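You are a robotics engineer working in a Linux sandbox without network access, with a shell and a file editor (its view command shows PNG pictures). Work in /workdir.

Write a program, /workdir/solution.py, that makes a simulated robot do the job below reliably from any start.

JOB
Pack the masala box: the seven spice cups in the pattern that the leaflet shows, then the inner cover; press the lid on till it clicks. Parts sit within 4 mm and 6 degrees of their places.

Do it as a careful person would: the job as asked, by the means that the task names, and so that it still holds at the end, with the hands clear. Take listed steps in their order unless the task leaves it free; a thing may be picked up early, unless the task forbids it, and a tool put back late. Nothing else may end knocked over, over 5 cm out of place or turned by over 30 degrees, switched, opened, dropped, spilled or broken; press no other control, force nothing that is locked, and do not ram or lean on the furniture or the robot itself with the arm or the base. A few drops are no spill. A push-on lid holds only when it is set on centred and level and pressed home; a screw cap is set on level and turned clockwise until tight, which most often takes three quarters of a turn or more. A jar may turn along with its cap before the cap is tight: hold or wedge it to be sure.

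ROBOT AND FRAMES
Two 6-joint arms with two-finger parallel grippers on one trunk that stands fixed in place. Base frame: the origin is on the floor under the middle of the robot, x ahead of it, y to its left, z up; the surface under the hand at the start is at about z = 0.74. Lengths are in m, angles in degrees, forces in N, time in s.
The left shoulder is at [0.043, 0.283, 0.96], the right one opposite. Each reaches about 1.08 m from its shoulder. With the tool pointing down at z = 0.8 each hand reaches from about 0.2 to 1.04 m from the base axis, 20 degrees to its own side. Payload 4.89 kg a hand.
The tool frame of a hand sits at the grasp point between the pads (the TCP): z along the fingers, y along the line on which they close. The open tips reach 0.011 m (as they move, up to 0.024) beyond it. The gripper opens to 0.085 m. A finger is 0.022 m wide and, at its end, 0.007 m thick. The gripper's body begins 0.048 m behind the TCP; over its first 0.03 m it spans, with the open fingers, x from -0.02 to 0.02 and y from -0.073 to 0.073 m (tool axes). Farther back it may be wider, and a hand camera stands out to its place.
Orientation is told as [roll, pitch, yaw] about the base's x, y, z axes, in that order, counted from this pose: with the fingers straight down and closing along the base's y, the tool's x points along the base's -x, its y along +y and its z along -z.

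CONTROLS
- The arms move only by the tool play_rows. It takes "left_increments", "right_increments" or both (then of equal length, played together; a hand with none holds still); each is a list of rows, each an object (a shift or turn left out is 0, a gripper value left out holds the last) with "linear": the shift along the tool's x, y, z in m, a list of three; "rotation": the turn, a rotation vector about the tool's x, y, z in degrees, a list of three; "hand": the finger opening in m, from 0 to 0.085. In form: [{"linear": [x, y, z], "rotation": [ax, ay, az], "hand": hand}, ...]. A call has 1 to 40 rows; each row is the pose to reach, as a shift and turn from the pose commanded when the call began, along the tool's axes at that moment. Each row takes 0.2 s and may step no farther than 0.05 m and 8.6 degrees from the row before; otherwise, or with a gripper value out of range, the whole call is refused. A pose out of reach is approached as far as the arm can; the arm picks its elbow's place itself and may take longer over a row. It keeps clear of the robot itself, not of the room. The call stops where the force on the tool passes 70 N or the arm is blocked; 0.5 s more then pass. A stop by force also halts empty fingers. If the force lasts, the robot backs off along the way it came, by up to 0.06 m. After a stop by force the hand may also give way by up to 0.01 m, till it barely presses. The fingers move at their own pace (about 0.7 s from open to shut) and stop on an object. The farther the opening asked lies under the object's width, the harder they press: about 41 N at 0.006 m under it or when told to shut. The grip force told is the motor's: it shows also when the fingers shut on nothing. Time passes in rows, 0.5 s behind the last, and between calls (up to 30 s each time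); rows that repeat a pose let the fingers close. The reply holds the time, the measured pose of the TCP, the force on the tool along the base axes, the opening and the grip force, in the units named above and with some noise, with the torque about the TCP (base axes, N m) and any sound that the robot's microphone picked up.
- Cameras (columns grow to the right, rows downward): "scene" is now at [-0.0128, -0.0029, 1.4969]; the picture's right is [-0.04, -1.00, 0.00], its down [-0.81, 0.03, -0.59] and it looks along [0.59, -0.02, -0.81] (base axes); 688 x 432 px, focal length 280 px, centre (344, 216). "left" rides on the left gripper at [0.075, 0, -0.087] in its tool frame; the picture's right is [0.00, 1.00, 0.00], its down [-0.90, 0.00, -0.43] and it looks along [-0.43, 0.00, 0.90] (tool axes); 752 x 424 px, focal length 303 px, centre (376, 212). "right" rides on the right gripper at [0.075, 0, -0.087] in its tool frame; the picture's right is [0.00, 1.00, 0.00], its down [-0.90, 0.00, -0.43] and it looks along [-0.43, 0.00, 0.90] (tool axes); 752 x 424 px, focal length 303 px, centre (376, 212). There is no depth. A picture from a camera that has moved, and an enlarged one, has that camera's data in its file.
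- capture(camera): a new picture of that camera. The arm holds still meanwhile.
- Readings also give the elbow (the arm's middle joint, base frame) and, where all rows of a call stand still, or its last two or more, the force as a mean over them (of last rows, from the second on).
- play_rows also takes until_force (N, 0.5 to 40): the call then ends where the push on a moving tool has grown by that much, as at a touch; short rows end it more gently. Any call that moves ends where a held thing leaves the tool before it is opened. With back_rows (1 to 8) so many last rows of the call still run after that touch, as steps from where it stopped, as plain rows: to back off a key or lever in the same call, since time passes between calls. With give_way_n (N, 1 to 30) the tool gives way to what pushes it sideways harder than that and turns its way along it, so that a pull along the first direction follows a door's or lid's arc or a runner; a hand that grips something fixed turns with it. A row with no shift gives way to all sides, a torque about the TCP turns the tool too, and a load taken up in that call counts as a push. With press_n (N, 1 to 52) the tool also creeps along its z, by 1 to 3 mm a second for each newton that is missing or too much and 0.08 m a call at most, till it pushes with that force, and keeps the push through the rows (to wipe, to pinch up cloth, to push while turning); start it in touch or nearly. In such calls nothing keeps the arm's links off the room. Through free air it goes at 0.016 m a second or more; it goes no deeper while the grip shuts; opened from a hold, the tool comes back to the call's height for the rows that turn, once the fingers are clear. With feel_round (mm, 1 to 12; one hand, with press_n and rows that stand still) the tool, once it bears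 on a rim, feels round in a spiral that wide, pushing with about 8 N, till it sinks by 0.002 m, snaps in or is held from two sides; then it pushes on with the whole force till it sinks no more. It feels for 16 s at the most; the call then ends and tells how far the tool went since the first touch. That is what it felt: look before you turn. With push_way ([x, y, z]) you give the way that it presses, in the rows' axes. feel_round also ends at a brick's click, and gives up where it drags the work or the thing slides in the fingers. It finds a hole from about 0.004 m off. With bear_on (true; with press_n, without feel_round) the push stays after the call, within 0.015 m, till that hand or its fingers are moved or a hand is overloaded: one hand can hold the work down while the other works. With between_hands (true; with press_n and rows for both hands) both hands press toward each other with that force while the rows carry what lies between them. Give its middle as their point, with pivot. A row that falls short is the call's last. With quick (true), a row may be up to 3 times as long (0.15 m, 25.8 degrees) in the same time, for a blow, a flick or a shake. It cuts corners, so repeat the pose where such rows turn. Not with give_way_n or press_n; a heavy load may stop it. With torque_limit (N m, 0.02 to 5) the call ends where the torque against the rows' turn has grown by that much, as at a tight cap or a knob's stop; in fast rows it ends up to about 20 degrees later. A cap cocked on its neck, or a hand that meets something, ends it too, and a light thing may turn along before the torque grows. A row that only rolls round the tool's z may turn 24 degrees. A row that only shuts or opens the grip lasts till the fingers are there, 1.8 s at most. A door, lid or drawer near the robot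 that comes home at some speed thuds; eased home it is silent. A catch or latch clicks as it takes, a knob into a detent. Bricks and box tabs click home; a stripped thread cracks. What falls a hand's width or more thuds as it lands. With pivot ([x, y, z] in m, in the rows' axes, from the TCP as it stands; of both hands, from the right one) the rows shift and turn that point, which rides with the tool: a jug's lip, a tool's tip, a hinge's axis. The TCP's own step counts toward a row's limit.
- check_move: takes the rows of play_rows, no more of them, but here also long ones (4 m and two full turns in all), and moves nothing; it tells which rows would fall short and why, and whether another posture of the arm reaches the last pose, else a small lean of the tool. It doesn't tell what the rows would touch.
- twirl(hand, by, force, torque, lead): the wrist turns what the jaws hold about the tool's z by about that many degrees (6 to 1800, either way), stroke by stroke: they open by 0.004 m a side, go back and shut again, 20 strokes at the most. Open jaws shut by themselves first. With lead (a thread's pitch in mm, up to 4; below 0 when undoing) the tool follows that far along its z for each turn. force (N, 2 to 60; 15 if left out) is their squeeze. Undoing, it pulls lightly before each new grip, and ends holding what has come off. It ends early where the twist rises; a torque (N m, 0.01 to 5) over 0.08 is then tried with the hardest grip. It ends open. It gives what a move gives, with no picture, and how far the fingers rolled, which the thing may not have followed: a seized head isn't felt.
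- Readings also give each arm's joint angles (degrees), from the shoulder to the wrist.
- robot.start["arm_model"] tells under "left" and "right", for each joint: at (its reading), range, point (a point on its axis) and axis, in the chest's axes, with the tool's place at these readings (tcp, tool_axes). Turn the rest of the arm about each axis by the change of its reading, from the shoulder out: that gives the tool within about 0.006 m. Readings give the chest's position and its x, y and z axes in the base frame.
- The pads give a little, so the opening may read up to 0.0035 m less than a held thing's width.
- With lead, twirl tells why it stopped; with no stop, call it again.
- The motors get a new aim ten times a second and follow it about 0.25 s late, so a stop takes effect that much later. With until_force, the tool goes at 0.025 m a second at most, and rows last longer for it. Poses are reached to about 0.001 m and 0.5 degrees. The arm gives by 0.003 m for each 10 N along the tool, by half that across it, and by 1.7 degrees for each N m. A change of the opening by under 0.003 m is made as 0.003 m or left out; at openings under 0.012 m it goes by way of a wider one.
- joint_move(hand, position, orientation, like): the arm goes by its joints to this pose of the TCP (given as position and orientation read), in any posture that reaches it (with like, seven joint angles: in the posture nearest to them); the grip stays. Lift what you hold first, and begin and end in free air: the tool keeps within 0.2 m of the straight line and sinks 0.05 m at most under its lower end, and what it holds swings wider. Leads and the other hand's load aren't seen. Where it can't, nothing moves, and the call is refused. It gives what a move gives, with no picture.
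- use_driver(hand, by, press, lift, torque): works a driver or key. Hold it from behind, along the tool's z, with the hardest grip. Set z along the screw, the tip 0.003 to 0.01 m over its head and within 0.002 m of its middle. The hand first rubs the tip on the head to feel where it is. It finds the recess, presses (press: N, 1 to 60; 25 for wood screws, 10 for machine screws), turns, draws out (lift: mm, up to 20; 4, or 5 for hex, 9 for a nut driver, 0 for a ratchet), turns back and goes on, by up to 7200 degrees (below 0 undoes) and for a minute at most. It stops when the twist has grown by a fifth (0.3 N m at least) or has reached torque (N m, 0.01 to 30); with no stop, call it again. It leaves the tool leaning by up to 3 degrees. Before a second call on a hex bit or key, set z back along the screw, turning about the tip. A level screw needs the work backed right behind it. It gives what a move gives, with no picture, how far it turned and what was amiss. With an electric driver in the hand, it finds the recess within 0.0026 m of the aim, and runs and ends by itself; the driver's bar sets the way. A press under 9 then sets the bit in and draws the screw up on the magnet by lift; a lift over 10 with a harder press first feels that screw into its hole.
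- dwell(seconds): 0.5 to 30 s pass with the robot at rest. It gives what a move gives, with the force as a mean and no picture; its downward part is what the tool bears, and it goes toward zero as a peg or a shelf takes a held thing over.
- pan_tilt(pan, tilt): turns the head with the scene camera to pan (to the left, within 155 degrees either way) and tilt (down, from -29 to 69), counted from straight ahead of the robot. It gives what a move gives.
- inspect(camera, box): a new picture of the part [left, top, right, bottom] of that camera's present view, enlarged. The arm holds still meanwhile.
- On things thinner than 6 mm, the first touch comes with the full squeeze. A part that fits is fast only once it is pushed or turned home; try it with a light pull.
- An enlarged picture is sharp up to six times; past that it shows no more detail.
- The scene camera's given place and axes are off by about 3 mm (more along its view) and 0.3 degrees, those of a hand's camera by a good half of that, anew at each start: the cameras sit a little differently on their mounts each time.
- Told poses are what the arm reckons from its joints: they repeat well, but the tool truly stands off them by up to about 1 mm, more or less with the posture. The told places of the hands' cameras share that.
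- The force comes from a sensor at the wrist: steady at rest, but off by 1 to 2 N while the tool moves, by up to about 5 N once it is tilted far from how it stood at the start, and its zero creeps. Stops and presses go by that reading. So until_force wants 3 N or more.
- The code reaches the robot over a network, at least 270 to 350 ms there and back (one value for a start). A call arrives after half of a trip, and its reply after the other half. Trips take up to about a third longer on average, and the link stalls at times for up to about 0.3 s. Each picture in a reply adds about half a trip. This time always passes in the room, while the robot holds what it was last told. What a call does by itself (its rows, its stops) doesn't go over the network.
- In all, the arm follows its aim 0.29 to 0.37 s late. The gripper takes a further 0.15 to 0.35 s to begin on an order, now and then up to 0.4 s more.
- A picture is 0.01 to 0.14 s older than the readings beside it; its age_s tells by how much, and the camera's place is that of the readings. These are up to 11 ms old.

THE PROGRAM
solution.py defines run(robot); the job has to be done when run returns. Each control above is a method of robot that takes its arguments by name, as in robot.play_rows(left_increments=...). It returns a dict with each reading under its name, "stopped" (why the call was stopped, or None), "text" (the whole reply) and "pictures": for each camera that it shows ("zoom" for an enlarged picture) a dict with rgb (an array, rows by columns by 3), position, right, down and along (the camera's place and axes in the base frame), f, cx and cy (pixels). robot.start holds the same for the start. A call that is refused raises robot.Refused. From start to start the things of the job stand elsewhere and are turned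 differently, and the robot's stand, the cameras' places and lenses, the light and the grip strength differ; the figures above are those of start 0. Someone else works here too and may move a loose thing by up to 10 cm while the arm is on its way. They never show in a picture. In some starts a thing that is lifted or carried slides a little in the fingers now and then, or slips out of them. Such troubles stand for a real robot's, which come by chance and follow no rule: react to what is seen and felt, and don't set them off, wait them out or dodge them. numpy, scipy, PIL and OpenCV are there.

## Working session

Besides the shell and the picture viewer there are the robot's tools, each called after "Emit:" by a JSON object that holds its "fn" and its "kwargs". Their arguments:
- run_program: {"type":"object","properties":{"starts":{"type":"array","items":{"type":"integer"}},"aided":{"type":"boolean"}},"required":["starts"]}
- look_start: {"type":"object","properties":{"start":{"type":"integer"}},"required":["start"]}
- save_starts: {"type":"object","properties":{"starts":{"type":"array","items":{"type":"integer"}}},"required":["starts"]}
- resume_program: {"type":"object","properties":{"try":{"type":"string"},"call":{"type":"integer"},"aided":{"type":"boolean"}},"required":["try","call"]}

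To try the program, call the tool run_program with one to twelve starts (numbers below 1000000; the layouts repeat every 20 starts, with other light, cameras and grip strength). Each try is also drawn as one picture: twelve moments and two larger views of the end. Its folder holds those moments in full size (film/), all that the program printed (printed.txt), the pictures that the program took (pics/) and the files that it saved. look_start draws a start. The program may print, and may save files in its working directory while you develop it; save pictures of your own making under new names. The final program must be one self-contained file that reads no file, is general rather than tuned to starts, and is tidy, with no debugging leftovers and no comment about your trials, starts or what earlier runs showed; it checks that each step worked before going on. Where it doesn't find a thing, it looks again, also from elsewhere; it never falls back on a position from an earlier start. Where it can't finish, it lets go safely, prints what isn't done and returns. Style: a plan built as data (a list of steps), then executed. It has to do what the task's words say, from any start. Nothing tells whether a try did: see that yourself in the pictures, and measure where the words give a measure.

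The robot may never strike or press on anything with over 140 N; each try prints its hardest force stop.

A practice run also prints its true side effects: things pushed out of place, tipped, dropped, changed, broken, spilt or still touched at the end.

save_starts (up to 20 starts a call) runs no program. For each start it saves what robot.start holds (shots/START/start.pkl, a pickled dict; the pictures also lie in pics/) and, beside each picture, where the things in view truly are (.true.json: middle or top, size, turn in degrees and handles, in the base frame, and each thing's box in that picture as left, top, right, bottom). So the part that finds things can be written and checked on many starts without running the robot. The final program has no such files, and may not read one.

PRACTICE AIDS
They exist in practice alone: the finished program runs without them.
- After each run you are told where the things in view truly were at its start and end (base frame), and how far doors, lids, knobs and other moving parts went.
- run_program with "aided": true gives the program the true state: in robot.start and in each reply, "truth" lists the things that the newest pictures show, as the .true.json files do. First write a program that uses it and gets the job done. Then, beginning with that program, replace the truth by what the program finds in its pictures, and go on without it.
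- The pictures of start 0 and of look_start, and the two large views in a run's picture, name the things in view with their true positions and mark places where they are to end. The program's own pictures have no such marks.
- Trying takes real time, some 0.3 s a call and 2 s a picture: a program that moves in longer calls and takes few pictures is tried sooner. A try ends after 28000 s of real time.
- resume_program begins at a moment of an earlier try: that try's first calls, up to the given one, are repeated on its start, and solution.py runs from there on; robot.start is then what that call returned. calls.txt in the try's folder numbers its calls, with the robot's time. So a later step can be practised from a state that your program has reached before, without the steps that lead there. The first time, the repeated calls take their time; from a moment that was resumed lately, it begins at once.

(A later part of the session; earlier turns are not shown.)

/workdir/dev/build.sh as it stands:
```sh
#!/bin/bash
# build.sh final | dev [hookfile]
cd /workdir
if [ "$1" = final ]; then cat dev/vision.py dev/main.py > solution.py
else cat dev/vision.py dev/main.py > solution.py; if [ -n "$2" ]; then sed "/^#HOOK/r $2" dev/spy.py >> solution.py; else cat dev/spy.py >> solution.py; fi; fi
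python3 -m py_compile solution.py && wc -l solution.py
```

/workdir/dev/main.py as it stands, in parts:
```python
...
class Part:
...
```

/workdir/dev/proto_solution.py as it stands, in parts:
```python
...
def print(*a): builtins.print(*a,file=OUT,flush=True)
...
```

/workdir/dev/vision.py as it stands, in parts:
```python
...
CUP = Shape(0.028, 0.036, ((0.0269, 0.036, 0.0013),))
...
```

```bash
cd /workdir && cat dev/main.py
```

```text
# ---------------------------------------------------------------- the hands

REACH = (0.28, 0.895)               # from an arm's upright axis, with the tool pointing down
TIP = 0.0238                        # how far the fingertips reach beyond the TCP
FINGER_WIDTH = 0.022
WIDE = 0.085
TRAVEL = 0.13                       # an empty hand's TCP over the table
TOUCH_N = 4


class Trouble(Exception):
    """A step has not worked out. It may be tried again."""


def tool_axes(roll=0.0, pitch=0.0, yaw=0.0):
    turn = Rotation.from_euler("xyz", [roll, pitch, yaw], degrees=True)
    return turn.as_matrix() @ np.diag([-1.0, 1.0, -1.0])


def camera_pose(picture):
    return np.array(picture["position"]), np.array([picture[k] for k in ("right", "down", "along")])


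class Hand:
    """One arm with its gripper and camera."""

    def __init__(self, robot, name):
        self.robot, self.name = robot, name
        self.pivot = np.add(robot.start["chest position"],
                            robot.start["arm_model"][name]["point"][0])
        self.note(robot.start)
        self.aim = self.place
        eye, camera = camera_pose(robot.start["pictures"][name])
        self.eye_in_tool, self.tool_in_camera = (eye - self.place) @ self.axes, camera @ self.axes
        self.mount = np.zeros(3)    # how far the camera sits off its told place, in tool axes
        self.table = TABLE_Z
        self.load = None
        self.grasp = None           # the load's foot and axis, in tool axes
        self.clicked = False

    def note(self, reply):
        self.place = np.array(reply[f"{self.name}_position"])
        self.axes = tool_axes(*reply[f"{self.name}_orientation"])
        self.opening = reply[f"{self.name}_opening"]

    def reaches(self, place):
        return REACH[0] <= apart(place, self.pivot) <= REACH[1]

    def posture(self, place, yaw=0.0):
        """Tool axes for a place: upright if that reaches it, else leaning out as far as needed."""
        x, y = (place - self.pivot)[:2]
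        short = np.hypot(x, y) - REACH[1]
        if short <= 0:
            return tool_axes(yaw=yaw)
        return tool_axes(0, *np.degrees([-min(short / 0.22, 0.5), np.arctan2(y, x)]))

    def look(self):
        picture = self.robot.capture(camera=self.name)["pictures"][self.name]
        eye, camera = camera_pose(picture)
        axes = Rotation.from_matrix(camera.T @ self.tool_in_camera).as_matrix()
        return View(picture, (eye - axes @ self.eye_in_tool, axes), self.opening, self.mount)

    def play(self, rows, goal, **options):
        """Run rows that should end at `goal`. Tells whether they were stopped."""
        reply = self.robot.play_rows(**{f"{self.name}_increments": rows}, **options)
        self.note(reply)
        self.clicked |= bool(re.search(r"heard:.*(snap|click)", reply["text"]))
        arrived = np.linalg.norm(self.place - goal) < 0.0015 and not reply["stopped"]
        self.aim = goal + 0.3 * (self.place - goal) if arrived else self.place
        if self.load and "left the tool" in (reply["stopped"] or ""):
            part, self.load = self.load, None
            part.foot = np.append(self.place[:2], self.table)
            raise Trouble(f"the {part.name} slipped out of the fingers")
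        return bool(reply["stopped"])

    def move(self, *path, axes, opening=None, speed=0.24):
        """Go through free air along a path, setting off and arriving gently."""
        path = np.array([self.aim, *path])
        marks = np.append(0, np.cumsum(np.linalg.norm(np.diff(path, axis=0), axis=1)))
        turn = Rotation.from_matrix(self.axes.T @ axes).as_rotvec(degrees=True)
        steps = max(marks[-1] / (0.2 * speed), np.linalg.norm(turn) / 8) * np.pi / 2
        count = int(np.clip(np.ceil(steps), 1, 40))
        rows = []
        for share in (1 - np.cos(np.pi * np.arange(1, count + 1) / count)) / 2:
            point = np.array([np.interp(share * marks[-1], marks, line) for line in path.T])
            rows.append({"linear": list((point - self.aim) @ self.axes),
                         "rotation": list(share * turn),
                         **({} if opening is None else {"hand": opening})})
        self.play(rows, path[-1])
        if np.linalg.norm(self.place - path[-1]) > 0.02:
            raise Trouble(f"the {self.name} hand did not get where it was sent")

    def creep(self, goal, force=TOUCH_N):
        """Go straight and slowly until something resists. Tells how much of the way is left."""
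        way = goal - self.aim
        count = int(np.clip(np.ceil(np.linalg.norm(way) / 0.002), 1, 40))
        rows = [{"linear": list(way @ self.axes * (k + 1) / count)} for k in range(count)]
        stopped = self.play(rows, goal, until_force=force)
        return float((goal - self.place) @ unit(way)) if stopped else 0.0

    def set_opening(self, opening):
        self.play([{"hand": opening}], self.aim)

    def press(self, force, **options):
        self.play([{}] * 6, self.aim, press_n=force, **options)
        self.aim = self.place

    def rise(self, height=TRAVEL, speed=0.12):
        if self.place[2] < self.table + height - 0.005:
            self.move(np.append(self.aim[:2], self.table + height), axes=self.axes, speed=speed)

    def note_grasp(self, foot, axis, place, axes):
        self.grasp = (foot - place) @ axes, axis @ axes

    def carrying_pose(self, foot, yaw=None):
        """The tool's place and axes that have the load stand level with its foot at `foot`."""
        offset, axis = self.grasp
        axes = self.axes if yaw is None else tool_axes(yaw=yaw)
        axes = turn_onto(axes @ axis, UP) @ axes
        return foot - axes @ offset, axes


# ---------------------------------------------------------------- the job

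@dataclass(frozen=True)
class Grip:
    """How a part is taken: the fingertips' height over its foot, and the three openings."""
    height: float
    approach: float
    hold: float
    release: float


# Packed cups leave no room for fingers between them, so the fingers spread inside the rim.
GRIPS = {CUP: Grip(0.0305, 0.022, 0.039, 0.029),
         COVER: Grip(0.0055, 0.04, 0.0, 0.04),
         LID: Grip(0.026, 0.05, 0.0, 0.05)}
CARRY = BOX.height + 0.015          # a carried part's foot over the table
LOOKOUTS = (((0.50, 0.50, 1.08), 0), ((0.36, 0.66, 1.08), 12), ((0.62, 0.55, 1.10), -12))
VANTAGES = ((0.0, 0.0, TRAVEL), (-0.04, 0.0, 0.22))
TOLERANCE = 0.0025
TILT_TOLERANCE = 2.5
PRESSES_N = (28, 40, 50)


@dataclass(eq=False)
class Part:
    name: str
    shape: Shape
    seat: np.ndarray = None         # where its foot belongs, from the box's foot
    foot: np.ndarray = None         # where it was last seen
    axis: np.ndarray = field(default_factory=UP.copy)
    home: np.ndarray = None         # where it last stood on the table
    colour: np.ndarray = None
    lost: bool = True
    packed: bool = False


def clearance(foot, shape, others):
    """The least gap between a shape at a place and the other parts, as far as they are known."""
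    return min((apart(foot, part.foot) - shape.radius - part.shape.radius
                for part in others if not part.lost), default=1.0)


class Job:
    """What is known of the table, and the actions that the plan is made of."""

    def __init__(self, robot):
        self.robot = robot
        self.hands = [Hand(robot, "left"), Hand(robot, "right")]
        self.box = Part("box", BOX)
        self.cups = [Part(f"cup no. {k + 1}", CUP) for k in range(7)]
        self.cover = Part("inner cover", COVER, seat=(BOX_FLOOR + CUP.height) * UP)
        self.lid = Part("lid", LID, seat=LID_SEAT * UP)
        self.parts = [self.cover, self.lid, self.box, *self.cups]
        self.scene = self.sheet = self.printed = None

    @property
    def loose(self):
        return [part for part in self.parts if not part.packed]

    @property
    def clicked(self):
        return any(hand.clicked for hand in self.hands)

    # ------------------------------------------------------------ getting about

    def travel(self, hand, goal, axes, opening=None):
        """Move one hand with the other out of its way. Go sideways only in front of the leaflet."""
        for other in self.hands:
            if other is not hand:
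                self.park(other)
        path = [goal]
        if self.sheet is not None and apart(hand.place, goal) > 0.05:
            limit = self.sheet[:, 0].min() - 0.10
            path = [np.append(min(end[0], limit), end[1:]) for end in (hand.aim, goal)] + path
        hand.move(*path, axes=axes, opening=opening, speed=0.18 if hand.load else 0.24)

    def park(self, hand, rest=LOOKOUTS[0][0]):
        rest = np.array(rest) * (1, np.sign(hand.pivot[1]), 1)
        if np.linalg.norm(hand.place - rest) > 0.02:
            hand.rise()
            hand.move(rest, axes=tool_axes())

    def yaw_at(self, foot):
        """Over the ring of cups, the fingers close along the box's wall to keep clear of it."""
        if not PITCH / 2 < apart(foot, self.box.foot) < BOX.radius:
            return 0.0
        x, y = (foot - self.box.foot)[:2]
        return (np.degrees(np.arctan2(y, x)) + 90) % 180 - 90

    def hand_for(self, part, box_foot):
        """The nearer hand of those that reach a part and its seat. Knobs allow a leaning tool."""
        leaning = self.nearest(part.foot) if part.shape.knob else None
        able = [hand for hand in self.hands if hand.reaches(box_foot + part.seat)
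                and (hand.reaches(part.foot) or hand is leaning)]
        return min(able, key=lambda hand: apart(hand.pivot, part.foot), default=None)

    def nearest(self, place):
        return min(self.hands, key=lambda hand: apart(hand.pivot, place))

    # ------------------------------------------------------------ looking from afar

    def lookouts(self):
        """Turn the head and stand the hands aside, in another way each time."""
        for rest, pan in LOOKOUTS:
            for hand in self.hands:
                self.park(hand, rest)
            self.robot.pan_tilt(pan=pan, tilt=50)
            self.scene = View(self.robot.capture(camera="scene")["pictures"]["scene"])
            yield

    def enlarged(self, box):
        reply = self.robot.inspect(camera="scene", box=[int(edge) for edge in box])
        return reply["pictures"]["zoom"]

    def close_up(self, points):
        pixels = self.scene.pixel(points).reshape(-1, 2)
        box = np.clip([pixels.min(0) - 10, pixels.max(0) + 10], 0, self.scene.image.shape[1::-1])
        return View(self.enlarged(box.ravel()))

    def overviews(self):
        rows, columns = self.scene.image.shape[:2]
        corners = [(round(u * columns), round(v * rows))
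                   for v in (0.16, 0.43) for u in (0.17, 0.47)]
        for _ in self.lookouts():
            yield View(stitch([self.enlarged((u, v, u + 0.364 * columns, v + 0.364 * rows))
                               for u, v in corners]))
            for hand in self.hands:
                yield hand.look()

    def read_leaflet(self):
        for _ in self.lookouts():
            self.sheet = find_sheet(self.scene)
            pattern = self.sheet is not None and read_pattern(self.close_up(self.sheet), self.sheet)
            if pattern:
                self.printed = [colour for _, colour in pattern]
                for cup, (bearing, _) in zip(self.cups, pattern):
                    offset = (0, 0) if bearing is None else PITCH * heading(bearing)
                    cup.seat = np.append(offset, BOX_FLOOR)
                return
        raise Trouble("the leaflet could not be read")

    def survey(self):
        """Find every part that is not packed yet, and tell the cups apart by their spices."""
        cups = [cup for cup in self.cups if not cup.packed]
        stand_ins = [Part("a cup", CUP) for _ in cups]
        wanted = [part for part in self.loose if part.shape is not CUP] + stand_ins
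        for part in wanted:
            part.lost, part.axis = True, UP
        for view in self.overviews():
            for shape in (COVER, LID, BOX, CUP):
                missing = [part for part in wanted if part.shape is shape and part.lost]
                for part, foot in zip(missing, self.sightings(view, shape, wanted)):
                    part.foot, part.lost = foot, False
                    if shape is CUP:
                        part.colour = spice_colour(view, foot) - table_colour(view, CUP, foot)
                self.follow_box()
            if not any(part.lost for part in wanted):
                return self.name_cups(cups, stand_ins)
        raise Trouble("not found: " + ", ".join(part.name for part in wanted if part.lost))

    def sightings(self, view, shape, known):
        """The feet of parts of one shape that stand clear of the known ones, best first."""
        outline = view.pixel(self.sheet).astype(np.float32)
        for foot, score in circle_candidates(view, shape, WORK_MIDDLE, UP, WORK_SPAN, 24, 0.6):
            on_sheet = cv2.pointPolygonTest(outline, tuple(view.pixel(foot)), False) > 0
            others = known
            if shape is CUP and not self.box.lost and self.over_box(foot, CUP):
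                others = [part for part in known if part.shape is CUP]
                others += [cup for cup in self.cups if cup.packed]
            if not on_sheet and clearance(foot, shape, others) > -0.02:
                fit = fit_part(view, shape, foot)
                if score + fit.support > 1.25:
                    yield fit.foot

    def name_cups(self, cups, seen):
        """Tell which cup is which: by the print at first, later by the colour and place it had."""
        if not cups:
            return
        spices = [found.colour for found in seen]
        if cups[0].colour is None:
            order = match_to_print(self.printed, spices)
        else:
            moved = [[apart(cup.foot, found.foot) > 0.035 for found in seen] for cup in cups]
            gaps = colour_gaps([cup.colour for cup in cups], spices)
            order = linear_sum_assignment(gaps + 2 * np.array(moved))[1]
        for cup, index in zip(cups, order):
            cup.foot, cup.axis, cup.lost = seen[index].foot, UP, False
            if cup.colour is None:
                cup.colour = seen[index].colour

    # ------------------------------------------------------------ looking from close by

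    def follow_box(self):
        for part in self.parts:
            if part.packed:
                part.foot = self.box.foot + part.seat

    def over_box(self, foot, shape):
        """Whether a cup stands inside the box, or the cover or the lid lies on it, even partly."""
        overlap = shape.radius - 0.01 if shape.knob else -0.015
        return shape is not BOX and apart(foot, self.box.foot) < BOX.radius + overlap

    def resting(self, hand, part, place):
        """A part's foot if it lies level at a place: on the table, or else at its seat's height."""
        inside = self.over_box(place, part.shape)
        return np.append(place[:2], hand.table + (part.seat[2] if inside else 0))
< truncated lines 331-366 >
...ES[0]
        part.lost = True
        raise Trouble(f"the {part.name} is not where it was")

    def gauge(self, hand):
        """On the empty box, find how high the table is and how the camera sits on the hand."""
        self.get_ready()
        looks = [(self.visit(hand, self.box, GRIPS[CUP].approach), self.box.foot)]
        if not hand.reaches(self.box.foot):
            raise Trouble("the box is out of reach")
        floor = self.box.foot + (BOX_FLOOR + TIP) * UP
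        hand.move(floor + 0.06 * UP, axes=tool_axes(), speed=0.12)
        if not hand.creep(floor - 0.01 * UP, force=3):
            raise Trouble("the box's floor was not felt")
        table = hand.place[2] - TIP - BOX_FLOOR
        hand.rise()
        for yaw in (-60, 60):
            self.travel(hand, self.box.foot + 0.15 * UP, tool_axes(yaw=yaw))
            view = hand.look()
            if not self.see(view, hand, self.box):
                raise Trouble("the box has been moved")
            looks.append((view, self.box.foot))
        equations = np.vstack([np.c_[np.eye(3)[:, :2], -view.tool[1]] for view, _ in looks])
        feet = np.ravel([foot - table * UP for _, foot in looks])
        solution = np.linalg.lstsq(equations, feet, rcond=None)[0]
        if np.abs(equations @ solution - feet).max() > 0.002:
            raise Trouble("the looks at the box do not agree")
        hand.table, hand.mount = table, solution[2:]

    # ------------------------------------------------------------ keeping things within reach

    def get_ready(self):
        """See that every loose part is found, and that a hand reaches both it and its seat."""
        if any(part.lost for part in self.parts):
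            self.survey()
        for part in self.loose:
            if part.shape is CUP and not self.over_box(part.foot, CUP):
                self.pull(part, lambda foot: any(hand.reaches(foot) for hand in self.hands))
        to_pack = [part for part in self.loose if part is not self.box]
        self.pull(self.box, lambda foot: all(hand.reaches(foot) for hand in self.hands)
                  and all(self.hand_for(part, foot) for part in to_pack))

    def pull(self, part, suits):
        """Unless its place suits, hook a cup's or the box's rim and slide it to one that does."""
        hand = self.nearest(part.foot)
        if not suits(part.foot):
            self.visit(hand, part, 0.0)
        if suits(part.foot):
            return
        shifts = [np.append(length * heading(bearing), 0) for length in np.arange(0.01, 0.2, 0.005)
                  for bearing in range(90, 271, 10)]
        shifts = [shift for shift in shifts if suits(part.foot + shift - 0.008 * unit(shift))]
        if not shifts:
            raise Trouble(f"no place suits the {part.name}")
        others = [other for other in self.loose if other is not part]
        shift = min(shifts, key=lambda shift: np.linalg.norm(shift) - 5 * min(
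            0.005, *(clearance(part.foot + k * shift, part.shape, others) for k in (0.5, 1))))
        hook = part.foot + (part.shape.radius - 0.022) * unit(shift)
        axes = hand.posture(hook)
        hook = hook + (part.shape.height - 0.005 + FINGER_WIDTH / 2 * abs(axes[2, 0])) * UP
        hook = hook - TIP * axes[:, 2]
        self.travel(hand, hook + 0.02 * UP, axes)
        if hand.creep(hook) > 0.002:
            raise Trouble(f"the fingers did not get inside the rim of the {part.name}")
        hand.creep(hook + shift + 0.01 * unit(shift), force=15)
        hand.creep(hand.aim - 0.005 * unit(shift))
        hand.rise()
        part.foot = part.foot + shift
        self.visit(hand, part, 0.0)
        if not suits(part.foot):
            raise Trouble(f"the {part.name} is still out of reach")

    # ------------------------------------------------------------ packing

    def pick(self, hand, part):
        """Take a part that the hand has just visited, and lift it clear of everything."""
        grip = GRIPS[part.shape]
        self.visit(hand, part, grip.approach)
        if part.shape is CUP and not hand.reaches(part.foot):
            raise Trouble(f"the {part.name} is out of this hand's reach")
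        axes = hand.posture(part.foot, self.yaw_at(part.foot) if part.shape is CUP else 0.0)
        if part.axis @ UP < np.cos(np.radians(TILT_TOLERANCE)):
            axes = turn_onto(UP, part.axis) @ axes

        def tool_place(height):
            height += FINGER_WIDTH / 2 * abs(axes[:, 0] @ part.axis)
            return part.foot + height * part.axis - TIP * axes[:, 2]

        hand.move(tool_place(part.shape.height + 0.012), axes=axes, speed=0.15)
        fit = find_at_fingers(hand.look(), part.shape, part.foot, part.axis)
        if fit is None or apart(fit.foot, part.foot) > 0.005:
            raise Trouble(f"the {part.name} has been moved")
        if hand.creep(tool_place(grip.height)) > 0.002:
            raise Trouble(f"the fingers did not get down to the {part.name}")
        hand.set_opening(grip.hold)
        if part.shape.knob and abs(hand.opening - 2 * part.shape.knob[0]) > 0.005:
            hand.set_opening(grip.release)
            raise Trouble(f"the fingers missed the knob of the {part.name}")
        hand.load, part.packed = part, False
        for either in self.hands:
            either.clicked = False
        if not self.over_box(part.foot, part.shape):
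            part.home = part.foot
        centred = hand.aim + (part.foot[2] - hand.place[2]) * UP      # the grip draws it there
        hand.note_grasp(part.foot if part.shape.knob else centred, part.axis, hand.aim, axes)
        lift = hand.table + CARRY - lowest_point(part.shape, part.foot, part.axis)
        hand.move(hand.aim + max(lift, 0.02) * UP, axes=axes, speed=0.12)

    def see_load(self, hand):
        """Measure how the load sits in the fingers now. Returns the picture."""
        view, part = hand.look(), hand.load
        place, axes = view.tool
        foot, axis = place + axes @ hand.grasp[0], axes @ hand.grasp[1]
        fit = find_at_fingers(view, part.shape, foot, axis)
        if fit is None:
            raise Trouble(f"the {part.name} is not in the fingers as it should be")
        if part.shape.knob:
            hand.note_grasp(fit.foot, fit.axis, place, axes)
        return view

    def line_up(self, hand, part):
        """Hold the load level over its seat. Returns the tool's place once the load is seated."""
        for _ in range(5):
            view = self.see_load(hand)
            arrived = apart(hand.place, self.box.foot + part.seat) < 0.03
            if arrived and part.shape is CUP and not self.see(view, hand, self.box):
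                self.box.lost = True
                raise Trouble("the box is not where it was")
            seat = np.append(self.box.foot[:2], hand.table) + part.seat
            if not hand.reaches(seat):
                raise Trouble(f"the seat of the {part.name} is out of reach")
            place, axes = hand.carrying_pose(seat, None if part.shape.knob else self.yaw_at(seat))
            if (arrived and apart(place, hand.aim) < 0.0008
                    and angle_between(axes[:, 2], hand.axes[:, 2]) < 1):
                return place
            self.travel(hand, place + (CARRY - part.seat[2]) * UP, axes)
        raise Trouble(f"the {part.name} could not be lined up with its seat")

    def set_in(self, hand, part):
        """Lower the load onto its seat: a cup to just over the floor, the others till they bear."""
        for _ in range(3):
            place = self.line_up(hand, part)
            hover = hand.aim
            hand.creep(place + (-0.003 if part.shape.knob else 0.0007) * UP)
            if hand.place[2] - place[2] < (0.004 if part.shape.knob else 0.008):
                return self.let_go(hand)
            hand.move(hover, axes=hand.axes, speed=0.12)
        raise Trouble(f"the {part.name} does not go down to its seat")

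    def let_go(self, hand):
        part, hand.load = hand.load, None
        part.foot, part.axis = hand.place + hand.axes @ hand.grasp[0], UP
        hand.set_opening(GRIPS[part.shape].release)
        hand.rise()

    def put_back(self, hand):
        """Stand the load on the table: where it came from, or else where a packed part stood."""
        part = hand.load
        others = [other for other in self.loose if other is not part]
        spots = [part.home] + [other.home for other in self.parts
                               if other.packed and other.home[0] < self.box.foot[0]]
        spot = max(spots, key=lambda spot: (hand.reaches(spot),
                                            min(clearance(spot, part.shape, others), 0.005)))
        place, axes = hand.carrying_pose(np.append(spot[:2], hand.table),
                                         None if part.shape.knob else 0.0)
        hand.rise(place[2] + CARRY - hand.table)
        self.travel(hand, place + CARRY * UP, axes)
        hand.creep(place - (0.01 if part.shape.knob else 0.0) * UP)
        self.let_go(hand)

    def seated(self, hand, part):
        """Whether a part, as last seen, lies at its seat within the tolerances."""
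        seat = np.append(self.box.foot[:2], hand.table) + part.seat
        return (apart(part.foot, seat) < TOLERANCE and abs(part.foot[2] - seat[2]) < 0.004
                and angle_between(part.axis, UP) < TILT_TOLERANCE)

    def pack(self, part):
        """Move one part to its seat and check that it lies there."""
        if part.shape.knob and not part.lost and self.over_box(part.foot, part.shape):
            self.take_off(part)
        self.get_ready()
        hand = self.hand_for(part, self.box.foot)
        if part.shape.knob:
            self.visit(hand, self.box, WIDE)    # once carried, the part hides the box
        self.pick(hand, part)
        self.set_in(hand, part)
        view = hand.look()
        seen = (part is self.lid or self.see(view, hand, self.box)) and self.see(view, hand, part)
        part.packed = seen and self.seated(hand, part)
        if not part.packed:
            raise Trouble(f"the {part.name} does not lie at its seat")

    def take_off(self, part):
        """Move the cover or the lid from the box to the table, by the hand that it leans to."""
        self.visit(self.nearest(part.foot), part, GRIPS[part.shape].approach)
        if self.over_box(part.foot, part.shape):
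            hand = self.nearest(part.foot + 0.3 * part.axis)
            self.pick(hand, part)
            self.put_back(hand)

    def set_lid(self):
        """A lid that has clicked is home, and lifting it again would take the box along."""
        if not (self.lid.packed or self.clicked):
            self.pack(self.lid)

    def check_places(self):
        """With all cups in view, set again any that has shifted."""
        for _ in range(4):
            self.get_ready()
            hand = self.nearest(self.box.foot)
            view = self.visit(hand, self.box, WIDE)
            for cup in self.cups:
                cup.packed = self.see(view, hand, cup, span=0.015) and self.seated(hand, cup)
            astray = [cup for cup in self.cups if not cup.packed]
            if not astray:
                return
            for cup in astray:
                self.pack(cup)
        raise Trouble("the cups do not stay at their seats")

    def check_spices(self):
        """Compare the packed spices with the leaflet, out of the hands' shade."""
        self.get_ready()
        self.clear_hands()
        view = self.close_up(ring_points(self.box.foot, [0.14]))
        found = circle_candidates(view, BOX, self.box.foot, UP, (0.025, 0.025), 1, least=0.5)
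        if not found:
            self.box.lost = True
            raise Trouble("the box is not where it was")
        spices = [spice_colour(view, found[0][0] + cup.seat) for cup in self.cups]
        if list(match_to_print(self.printed, spices)) != list(range(len(self.cups))):
            raise Trouble("the spices do not lie as the leaflet shows them")

    def press_lid(self):
        """Press on the knob with shut fingers till the lid clicks, then check that it is level."""
        self.set_lid()
        hand = self.nearest(self.lid.foot)
        self.visit(hand, self.lid, 0.0)
        axes = hand.posture(self.lid.foot)
        knob = self.lid.foot + LID.height * UP - TIP * axes[:, 2]
        hand.move(knob + 0.01 * UP, axes=axes, speed=0.12)
        if not hand.creep(knob - 0.008 * UP):
            raise Trouble("the lid's knob was not felt")
        for force in PRESSES_N:
            hand.press(force)
            if self.clicked:
                break
        hand.rise()
        self.visit(hand, self.lid, 0.0)
        if not self.clicked:
            self.lid.packed = False
            raise Trouble("the lid did not click")
        if (abs(self.lid.foot[2] - hand.table - LID_SEAT) > 0.003
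                or angle_between(self.lid.axis, UP) > TILT_TOLERANCE):
            raise Trouble("the lid does not sit level on the box")

    def clear_hands(self):
        for hand in self.hands:
            self.park(hand)

    def make_safe(self):
        """After trouble: put down what is held and get the fingers up."""
        for hand in self.hands:
            if hand.load:
                self.put_back(hand)
            hand.rise()


# ---------------------------------------------------------------- the plan

ATTEMPTS = 6


@dataclass
class Step:
    text: str
    action: callable
    arguments: tuple = ()


def make_plan(job):
    return [
        Step("read the leaflet", job.read_leaflet),
        Step("find the parts", job.survey),
        *(Step(f"gauge the {hand.name} hand", job.gauge, (hand,)) for hand in job.hands),
        *(Step(f"set {cup.name} in its place", job.pack, (cup,)) for cup in job.cups),
        Step("check the cups' places", job.check_places),
        Step("check the pattern against the leaflet", job.check_spices),
        Step("lay the inner cover on the cups", job.pack, (job.cover,)),
        Step("set the lid on", job.set_lid),
        Step("press the lid till it clicks", job.press_lid),
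        Step("take the hands clear", job.clear_hands),
    ]


def succeeds(robot, text, action, *arguments):
    try:
        action(*arguments)
    except (Trouble, robot.Refused) as trouble:
        print(f"{text}: {trouble}")
        return False
    return True


def carry_out(job, step):
    for _ in range(ATTEMPTS):
        if succeeds(job.robot, step.text, step.action, *step.arguments):
            return True
        if not any(succeeds(job.robot, "make safe", job.make_safe) for _ in range(3)):
            break
    return False


def run(robot):
    job = Job(robot)
    plan = make_plan(job)
    while plan and carry_out(job, plan[0]):
        plan.pop(0)
    if plan:
        succeeds(robot, "take the hands clear", job.clear_hands)
        print("Not done:", "; ".join(step.text for step in plan))
    else:
        print("The box is packed and its lid has clicked home.")
```

```bash
cd /workdir && sed -n 325,372p dev/main.py; cat dev/hook_cup.py; cat dev/spy.py; cat dev/o.sh
```

```text
        return shape is not BOX and apart(foot, self.box.foot) < BOX.radius + overlap

    def resting(self, hand, part, place):
        """A part's foot if it lies level at a place: on the table, or else at its seat's height."""
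        inside = self.over_box(place, part.shape)
        return np.append(place[:2], hand.table + (part.seat[2] if inside else 0))

    def see(self, view, hand, part, span=0.13):
        """Look for a part round its last place in a hand's picture. Tells whether it is there."""
        guess = self.resting(hand, part, part.foot)
        if part.shape.knob:
            levels = [(np.append(guess[:2], hand.table + height), UP)
                      for height in (0, part.seat[2], BOX.height)]
            fit = (find_disc(view, part.shape, levels, span)
                   or find_disc(view, part.shape, leaning_poses(part.shape, self.box.foot), 0.03))
        else:
            taken = [cup.foot for cup in self.cups if part.shape is CUP and cup is not part]
            fit = find_rim(view, part.shape, guess, UP, span, taken)
            if fit and self.resting(hand, part, fit.foot)[2] != guess[2]:
                fit = fit_part(view, part.shape, self.resting(hand, part, fit.foot))
        if fit:
            part.foot, part.axis, part.lost = fit.foot, fit.axis, False
            if part is self.box:
                self.follow_box()
        return fit is not None

    def visit(self, hand, part, opening):
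        """Bring a hand over a part and measure where it is, following it if it has been moved."""
        vantages = iter(VANTAGES)
        vantage = next(vantages)
        for _ in range(5):
            goal = np.append(part.foot[:2], hand.table) + vantage
            self.travel(hand, goal, hand.posture(goal), opening if vantage is VANTAGES[0] else WIDE)
            view = hand.look()
            if not self.see(view, hand, part):
                vantage = next(vantages, None)
                if vantage is None:
                    break
            elif apart(goal, part.foot) < 0.025:
                return view
            else:
                vantage = VANTAGES[0]
        part.lost = True
        raise Trouble(f"the {part.name} is not where it was")

    def gauge(self, hand):
        """On the empty box, find how high the table is and how the camera sits on the hand."""
        self.get_ready()
def _hook(spy):
    import random
    rng = random.Random(int(abs(spy.start["left_position"][0]) * 1e5) + int(_time.time()))
    left = {COVER: 0, LID: 0, CUP: 3}; plan = {}
    real = spy._r
    class R:
        def __getattr__(s, n): return getattr(real, n)
        def play_rows(s, **kw):
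            h = [h for h in spy.job.hands if h.load]
            if not h or "until_force" in kw or not left[h[0].load.shape] or sum(c.packed for c in spy.job.cups) < 7 - 2 * left[CUP]: plan.clear(); return real.play_rows(**kw)
            h = h[0]; key = h.name + "_increments"; sh = h.load.shape
            if key not in kw: return real.play_rows(**kw)
            if not plan: plan.update(skip=rng.random() < 0.6)
            if plan["skip"]: plan["skip"] = False; return real.play_rows(**kw)
            rows = kw[key]; j = rng.randrange(len(rows) // 3, len(rows)); left[sh] -= 1; plan.clear()
            rows = rows[:j + 3]
            rows = [dict(r, **({"hand": GRIPS[sh].release} if i >= j - 1 else {})) for i, r in enumerate(rows)]
            real.play_rows(**{key: rows + [rows[-1]] * 3})
            rep = real.play_rows(**{key: [{"hand": GRIPS[sh].hold}]})
            t = real.capture(camera=h.name)["truth"]; spy._truth({"truth": t})
            t = spy.true(rep[h.name + "_position"], sh)
            _log("   ~moved FORCED SLIP", h.load.name, "at", rep[h.name + "_position"], "box", np.round(spy.job.box.foot[:2], 3).tolist(), "lies", t["centre"], t["tilt"])
            if sh.knob: rep["stopped"] = "the held thing left the tool"
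            return rep
    spy._r = R()


# ======== development wrapper (not part of the final program) ========
import pickle as _pickle, builtins as _bi, sys as _sys, traceback as _tb, time as _time
_OUT = open("out.txt", "w")
np.set_printoptions(precision=1, suppress=True, linewidth=200)
def _log(*a): _bi.print(*a, file=_OUT, flush=True)
class _Spy:
    def __init__(s, robot):
        s._r = robot; s.start = robot.start; s.Refused = robot.Refused; s.T = {}; s.log = []; s.n = 0; s.t = 0; s.state = dict(robot.start); s.first = {}
        s._truth(robot.start)
    def _truth(s, rep):
        for t in rep.get("truth") or []:
            o = s.T.get(t["name"]); s.T[t["name"]] = t
            busy = [h.load for h in getattr(s, "job").hands if h.load] if "job" in s.__dict__ else []
            if o and np.linalg.norm(np.subtract(o["centre"], t["centre"])) > 0.015 and not busy:
                _log("   ~moved", t["name"], o["centre"], t["centre"], o["yaw"], t["yaw"], t["tilt"])
    def __getattr__(s, name):
        def call(**kw):
            s.n += 1
            rep = getattr(s._r, name)(**kw); s._truth(rep); s.t = rep.get("time_s", s.t)
            s.state.update({k: v for k, v in rep.items() if k.startswith(("left", "right"))})
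            f = _sys._getframe(1); st = []
            while f and len(st) < 5: st.append(f.f_code.co_name); f = f.f_back
            tag = "<".join(x for x in st if x not in ("look", "play", "succeeds", "carry_out", "run", "wrapped"))
            extra = [l for l in rep["text"].split("\n") if not l.startswith(("left", "right", "chest", "head", "time", "taken"))]
            if name == "play_rows" and (extra or "until_force" in kw or "press_n" in kw):
                h = "left" if "left_increments" in kw else "right"
                _log(f"   #{s.n} {s.t}s {tag}", rep[h + "_position"], rep[h + "_orientation"], "F", rep[h + "_wrist_force"], "M", rep[h + "_wrist_torque"], rep[h + "_opening"], [e[:70] for e in extra])
            for k, pic in (rep.get("pictures") or {}).items():
                s.log.append(dict(tag=f"{s.n} {tag}", cam=kw.get("camera", k), pic={a: b for a, b in pic.items() if a != "rgb"}, png=cv2.imencode(".jpg", pic["rgb"], [1, 97])[1], truth=rep.get("truth"), state={k: v for k, v in s.state.items() if k.startswith(("left", "right"))}, mounts={h.name: (h.mount, h.table) for h in s.job.hands}))
            return rep
        return call
    def true(s, foot, shape):
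        key = {CUP: "cup", BOX: "round masala", COVER: "inner cover", LID: "domed"}[shape]
        c = [t for n, t in s.T.items() if key in n]
        return min(c, key=lambda t: apart(t["centre"], foot)) if c else None
_run, _disc, _rim, _succeeds, _Job = run, find_disc, find_rim, succeeds, Job
def _seen(f, view, shape, guesses, span, taken, held):
    _SPY.log[-1].setdefault("finds", []).append(dict(shape=[CUP, BOX, COVER, LID].index(shape), guesses=guesses, span=span, taken=list(taken), held=held))
    t0 = _time.process_time(); fit = f(); t = _SPY.true(guesses[0][0] if fit is None else fit.foot, shape)
    nm = {CUP: "cup", BOX: "box", COVER: "cover", LID: "lid"}[shape]
    msg = "NONE" if fit is None else f"sup {fit.support:.2f} at {np.round(fit.foot, 4).tolist()} tilt {angle_between(fit.axis, UP):.1f}"
    if t and fit: msg += f" err {(fit.foot + fit.axis * shape.height / 2 - t['centre']) * 1e3} true tilt {t['tilt']}"
    _log(f"      see #{_SPY.n} {nm}{' held' if held else ''} {msg} {_time.process_time() - t0:.1f}s")
    return fit
def find_disc(view, shape, guesses, span): return _seen(lambda: _disc(view, shape, guesses, span), view, shape, guesses, span, (), span < 0.01)
def find_rim(view, shape, foot, axis, span, taken=(), at_fingers=False): return _seen(lambda: _rim(view, shape, foot, axis, span, taken, at_fingers), view, shape, [(foot, axis)], span, taken, at_fingers)
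def succeeds(robot, text, action, *arguments):
    _log(f"STEP #{_SPY.n} {_SPY.t}s", text)
    def wrapped(*a):
        try: action(*a)
        except (Trouble, robot.Refused) as e: _log("TROUBLE", text, e); raise
    ok = _succeeds(robot, text, wrapped, *arguments)
    job = _SPY.job
    if "gauge" in text: _log("   mount", arguments[0].mount * 1e3, round(arguments[0].table, 4))
    if "cup no" in text and ok:
        c = arguments[0]; _log("   PLACED", (c.foot - job.box.foot - c.seat) * 1e3, (_SPY.true(c.foot, CUP) or {}).get("name"))
    return ok
_match = match_to_print
def match_to_print(printed, spices):
    m = _match(printed, spices); st = lambda c: (np.array(c) - np.mean(c, 0)) / (np.array(c) - np.mean(c, 0)).std()
    G = colour_gaps(st(printed), st(spices))[:, m]
    _log("   MATCH", m, "margin %.2f %d %d" % min((G[i, j] + G[j, i] - G[i, i] - G[j, j], i, j) for i in range(7) for j in range(i)))
    return m
class Job(_Job):
    def __init__(s, robot): super().__init__(robot); robot.job = s
def _hook(robot): pass
#HOOK
def run(robot):
    global _SPY
    _SPY = _Spy(robot)
    try: _hook(_SPY); _run(_SPY)
    except Exception: _log(_tb.format_exc()); raise
    finally:
        _pickle.dump(_SPY.log, open("log.pkl", "wb"))
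        if _SPY.T:
            B = np.array(_SPY.true((0, 0), BOX)["centre"])
            want = dict(chilli=0, coriander=-60, cumin=-120, cardamom=180, salt=120, mustard=60, turmeric=None, white=None, domed=None)
            res = []
            for k, a in want.items():
                t = [t for n, t in _SPY.T.items() if n.startswith(k)][0]
                res.append(f"{k[:4]} {apart(t['centre'], B[:2] + (0 if a is None else 0.058 * heading(a))) * 1e3:.1f}/{t['tilt']}")
            _log("RESULT", *res, t["foot_top_z"])
#!/bin/bash
# o.sh RUNPREFIX : short report
for d in /workdir/runs/$1*; do echo "== $(basename $d) $(tail -1 $d/calls.txt)"; grep -h "TROUBLE\|~moved\|RESULT\|MATCH\|mount\|left the tool\|Error\|thud" $d/out.txt | cut -c1-190; echo "   placed:" $(grep -h PLACED $d/out.txt | sed 's/PLACED//; s/[a-z].*//'); done
```

```bash
cd /workdir && sed -i 's/^ATTEMPTS = 6/ATTEMPTS = 8/' dev/main.py && python3 - <<'E'
import re
p='dev/main.py'; s=open(p).read()
s=s.replace('stand_ins = [Part("a cup", CUP) for _ in cups]','stand_ins = [Part("spice cup", CUP) for _ in cups]')
open(p,'w').write(s)
E
dev/build.sh dev dev/hook_cup.py
python3 - <<'E'
import ast,re,collections
src=open('/workdir/dev/vision.py').read()+open('/workdir/dev/main.py').read()
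t=ast.parse(src)
defs=[]
for n in ast.walk(t):
    if isinstance(n,(ast.FunctionDef,ast.ClassDef)): defs.append(n.name)
    if isinstance(n,ast.Name) and isinstance(n.ctx,ast.Store): defs.append(n.id)
    if isinstance(n,ast.Attribute) and isinstance(n.ctx,ast.Store): defs.append(n.attr)
    if isinstance(n,ast.arg): defs.append(n.arg)
loads=collections.Counter()
for n in ast.walk(t):
    if isinstance(n,ast.Name) and isinstance(n.ctx,ast.Load): loads[n.id]+=1
    if isinstance(n,ast.Attribute) and isinstance(n.ctx,ast.Load): loads[n.attr]+=1
print(sorted({d for d in defs if not loads[d]}))
print(max(len(l) for l in src.split('\n')))
E
```

```text
1227 solution.py
['_', '__init__', 'run']
100
```

Emit:
{"fn": "look_start", "kwargs": {"start": 7}}

```text
time_s: 0.0
left_position: [0.5787, 0.2534, 1.0407]
left_orientation: [0.0, 0.0, 0.0]
left_wrist_force: [0.0, 0.0, 0.0]
left_wrist_torque: [0.0, 0.0, 0.0]
left_opening: 0.0851
left_grasp_force: 0.0
left_joint angles: [3.6, 6.6, 0.0, 98.1, 104.7, 90.0, 3.6]
left_elbow: [0.108, 0.41, 1.3819]
right_position: [0.512, -0.2277, 1.0786]
right_orientation: [0.0, 0.0, 0.0]
right_wrist_force: [0.0, 0.0, 0.0]
right_wrist_torque: [0.0, 0.0, 0.0]
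right_opening: 0.0851
right_grasp_force: 0.0
right_joint angles: [7.2, -1.9, 0.0, 101.3, 99.4, 90.0, 7.2]
right_elbow: [0.045, -0.4149, 1.3851]
chest position: [0.0001, 0.0, 0.96]
chest axes: [[1.0, 0.0, 0.0], [0.0, 1.0, 0.0], [0.0, 0.0, 1.0]]
head pan, tilt: [0.2, 51.6]
pictures: runs/022_start7/pics/000_scene.png, runs/022_start7/pics/000_right.png, runs/022_start7/pics/000_left.png
```

View /workdir/runs/022_start7/pics/000_scene.png

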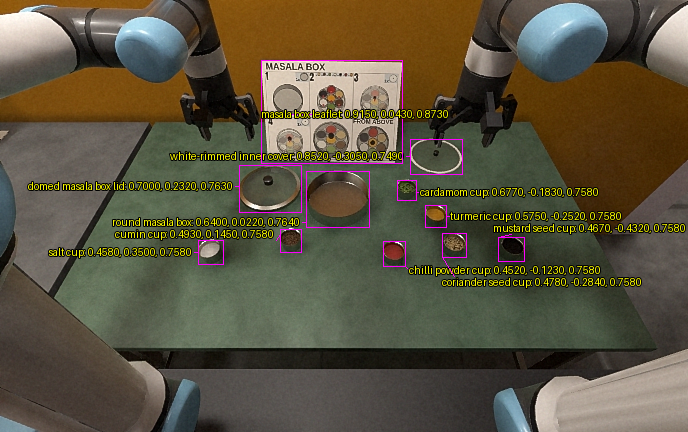

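Emit:
{"fn": "run_program", "kwargs": {"starts": [2,5,11,14], "aided": true}}

```text
start 2: the program ran to its end; ended at 603 s after 334 calls; force stops 0; side effects: none; picture: runs/023_start2/film.png
truly, at the start (base frame, m): round masala box middle [0.65, -0.093, 0.764], turned -80.0 degrees; turmeric cup middle [0.47, -0.438, 0.758], turned 169.0 degrees; chilli powder cup middle [0.473, -0.206, 0.758], turned 29.0 degrees; mustard seed cup middle [0.37, -0.271, 0.758], turned 65.0 degrees; salt cup middle [0.61, 0.335, 0.758], turned 85.0 degrees; cardamom cup middle [0.388, -0.059, 0.758], turned 175.0 degrees; cumin cup middle [0.444, 0.083, 0.758], turned -118.0 degrees; coriander seed cup middle [0.52, -0.538, 0.758], turned -150.0 degrees; white-rimmed inner cover middle [0.629, -0.355, 0.749], turned -101.0 degrees; domed masala box lid middle [0.643, 0.165, 0.763], turned -84.0 degrees; masala box leaflet middle [0.919, -0.115, 0.873], turned -89.0 degrees
truly, at the end (base frame, m): round masala box middle [0.696, -0.173, 0.764], turned -79.0 degrees; turmeric cup middle [0.47, -0.438, 0.758], turned 169.0 degrees; chilli powder cup middle [0.512, -0.199, 0.758], turned 163.0 degrees; mustard seed cup middle [0.726, -0.122, 0.762], turned 124.0 degrees; salt cup middle [0.668, -0.122, 0.762], turned 27.0 degrees; cardamom cup middle [0.639, -0.172, 0.762], turned 175.0 degrees; cumin cup middle [0.667, -0.223, 0.762], turned -48.0 degrees; coriander seed cup middle [0.724, -0.223, 0.762], turned 149.0 degrees; white-rimmed inner cover middle [0.629, -0.355, 0.749], turned -101.0 degrees; domed masala box lid middle [0.643, 0.165, 0.763], turned -84.0 degrees
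gauge the left hand: the looks at the box do not agree
set cup no. 2 in its place: the cup no. 2 is not in the fingers as it should be
set cup no. 2 in its place: the cup no. 2 is not where it was
set cup no. 4 in its place: the cup no. 4 is not in the fingers as it should be
set cup no. 6 in its place: the right hand did not get where it was sent
set cup no. 6 in its place: the cup no. 6 is not where it was
set cup no. 6 in its place: the cup no. 6 is not where it was
set cup no. 6 in its place: the cup no. 6 is not where it was
set cup no. 6 in its place: the cup no. 6 is not where it was
set cup no. 6 in its place: the cup no. 6 is not where it was
set cup no. 6 in its place: the cup no. 6 is not where it was
set cup no. 6 in its place: the cup no. 6 is not where it was
Not done: set cup no. 6 in its place; set cup no. 7 in its place; check the cups' places; check the pattern against the leaflet; lay the inner cover on the cups; set the lid on; press the lid till it clicks; take the hands clear

start 5: the program ran to its end; ended at 607 s after 373 calls; force stops 0; side effects: none; picture: runs/023_start5/film.png
truly, at the start (base frame, m): round masala box middle [0.702, -0.094, 0.764], turned -93.0 degrees; turmeric cup middle [0.56, -0.328, 0.758], turned 55.0 degrees; chilli powder cup middle [0.533, -0.224, 0.758], turned 103.0 degrees; mustard seed cup middle [0.53, -0.424, 0.758], turned -95.0 degrees; salt cup middle [0.527, 0.306, 0.758], turned -111.0 degrees; cardamom cup middle [0.771, -0.547, 0.758], turned 107.0 degrees; cumin cup middle [0.519, 0.005, 0.758], turned -147.0 degrees; coriander seed cup middle [0.584, -0.528, 0.758], turned 80.0 degrees; white-rimmed inner cover middle [0.74, -0.341, 0.749], turned -80.0 degrees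; domed masala box lid middle [0.697, 0.161, 0.763], turned -105.0 degrees; masala box leaflet middle [0.967, -0.125, 0.873], turned -88.0 degrees
truly, at the end (base frame, m): round masala box middle [0.702, -0.094, 0.764], turned -93.0 degrees; turmeric cup middle [0.56, -0.328, 0.758], turned 55.0 degrees; chilli powder cup middle [0.674, -0.143, 0.793], turned 100.0 degrees; mustard seed cup middle [0.731, -0.044, 0.762], turned -34.0 degrees; salt cup middle [0.673, -0.044, 0.762], turned 158.0 degrees; cardamom cup middle [0.643, -0.095, 0.762], turned 99.0 degrees; cumin cup middle [0.671, -0.144, 0.762], turned -85.0 degrees; coriander seed cup middle [0.731, -0.145, 0.762], turned 21.0 degrees; white-rimmed inner cover middle [0.74, -0.341, 0.749], turned -80.0 degrees; domed masala box lid middle [0.698, 0.161, 0.763], turned -105.0 degrees
set cup no. 2 in its place: the cup no. 2 is not in the fingers as it should be
set cup no. 2 in its place: the cup no. 2 is not where it was
set cup no. 3 in its place: the cup no. 3 has been moved
set cup no. 4 in its place: the left hand did not get where it was sent
set cup no. 4 in its place: the cup no. 4 is not where it was
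set cup no. 6 in its place: the right hand did not get where it was sent
set cup no. 6 in its place: the cup no. 6 is not where it was
set cup no. 6 in its place: not found: spice cup
set cup no. 6 in its place: not found: spice cup
set cup no. 6 in its place: not found: spice cup
set cup no. 6 in its place: not found: spice cup
set cup no. 6 in its place: not found: spice cup
set cup no. 6 in its place: not found: spice cup
Not done: set cup no. 6 in its place; set cup no. 7 in its place; check the cups' places; check the pattern against the leaflet; lay the inner cover on the cups; set the lid on; press the lid till it clicks; take the hands clear

start 11: the program ran to its end; ended at 357 s after 192 calls; force stops 0; side effects: none; picture: runs/023_start11/film.png
truly, at the start (base frame, m): round masala box middle [0.679, -0.002, 0.764], turned -91.0 degrees; turmeric cup middle [0.818, -0.025, 0.758], turned 86.0 degrees; chilli powder cup middle [0.531, 0.005, 0.758], turned 125.0 degrees; mustard seed cup middle [0.439, -0.041, 0.758], turned -110.0 degrees; salt cup middle [0.403, 0.157, 0.758], turned 13.0 degrees; cardamom cup middle [0.575, -0.311, 0.758], turned 165.0 degrees; cumin cup middle [0.563, 0.232, 0.758], turned 100.0 degrees; coriander seed cup middle [0.758, -0.398, 0.758], turned -101.0 degrees; white-rimmed inner cover middle [0.746, -0.232, 0.749], turned -92.0 degrees; domed masala box lid middle [0.728, 0.261, 0.763], turned -104.0 degrees
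truly, at the end (base frame, m): round masala box middle [0.679, -0.002, 0.764], turned -91.0 degrees; turmeric cup middle [0.818, -0.025, 0.758], turned 86.0 degrees; chilli powder cup middle [0.531, 0.005, 0.758], turned 125.0 degrees; mustard seed cup middle [0.439, -0.041, 0.758], turned -110.0 degrees; salt cup middle [0.666, 0.053, 0.77], turned -115.0 degrees; cardamom cup middle [0.62, -0.005, 0.762], turned 163.0 degrees; cumin cup middle [0.649, -0.054, 0.762], turned 156.0 degrees; coriander seed cup middle [0.709, -0.053, 0.762], turned -160.0 degrees; white-rimmed inner cover middle [0.746, -0.232, 0.749], turned -92.0 degrees; domed masala box lid middle [0.728, 0.261, 0.763], turned -104.0 degrees
set cup no. 2 in its place: the cup no. 2 is not in the fingers as it should be
set cup no. 4 in its place: the cup no. 4 is not in the fingers as it should be
set cup no. 4 in its place: the cup no. 4 is not where it was
set cup no. 4 in its place: the cup no. 4 is not where it was
set cup no. 4 in its place: the cup no. 4 is not where it was
set cup no. 4 in its place: the cup no. 4 is not where it was
set cup no. 4 in its place: the cup no. 4 is not where it was
set cup no. 4 in its place: the cup no. 4 is not where it was
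set cup no. 4 in its place: the cup no. 4 is not where it was
Not done: set cup no. 4 in its place; set cup no. 5 in its place; set cup no. 6 in its place; set cup no. 7 in its place; check the cups' places; check the pattern against the leaflet; lay the inner cover on the cups; set the lid on; press the lid till it clicks; take the hands clear

start 14: the program ran to its end; ended at 569 s after 263 calls; force stops 0; side effects: none; picture: runs/023_start14/film.png
truly, at the start (base frame, m): round masala box middle [0.678, -0.028, 0.764], turned -88.0 degrees; turmeric cup middle [0.476, -0.338, 0.758], turned -113.0 degrees; chilli powder cup middle [0.511, 0.014, 0.758], turned 168.0 degrees; mustard seed cup middle [0.452, -0.443, 0.758], turned 108.0 degrees; salt cup middle [0.682, 0.39, 0.758], turned 57.0 degrees; cardamom cup middle [0.543, -0.249, 0.758], turned 6.0 degrees; cumin cup middle [0.442, 0.213, 0.758], turned -37.0 degrees; coriander seed cup middle [0.75, -0.427, 0.758], turned -53.0 degrees; white-rimmed inner cover middle [0.717, -0.244, 0.749], turned -78.0 degrees; domed masala box lid middle [0.712, 0.193, 0.763], turned -86.0 degrees
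truly, at the end (base frame, m): round masala box middle [0.761, -0.004, 0.764], turned -88.0 degrees; turmeric cup middle [0.762, -0.005, 0.762], turned -114.0 degrees; chilli powder cup middle [0.82, -0.005, 0.762], turned 167.0 degrees; mustard seed cup middle [0.79, 0.046, 0.762], turned 168.0 degrees; salt cup middle [0.732, 0.045, 0.762], turned -1.0 degrees; cardamom cup middle [0.702, -0.004, 0.762], turned 6.0 degrees; cumin cup middle [0.732, -0.057, 0.762], turned 25.0 degrees; coriander seed cup middle [0.79, -0.056, 0.762], turned -113.0 degrees; white-rimmed inner cover middle [0.762, -0.005, 0.789], turned -78.0 degrees; domed masala box lid middle [0.761, -0.004, 0.803], turned -86.0 degrees
gauge the left hand: the looks at the box do not agree
set cup no. 1 in its place: the cup no. 1 has been moved
set cup no. 1 in its place: the cup no. 1 has been moved
set cup no. 1 in its place: the cup no. 1 has been moved
set cup no. 1 in its place: the cup no. 1 has been moved
set cup no. 1 in its place: the cup no. 1 has been moved
set cup no. 2 in its place: the cup no. 2 is not in the fingers as it should be
set cup no. 4 in its place: the cup no. 4 is not in the fingers as it should be
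set cup no. 6 in its place: the cup no. 6 is not in the fingers as it should be
The box is packed and its lid has clicked home.
```

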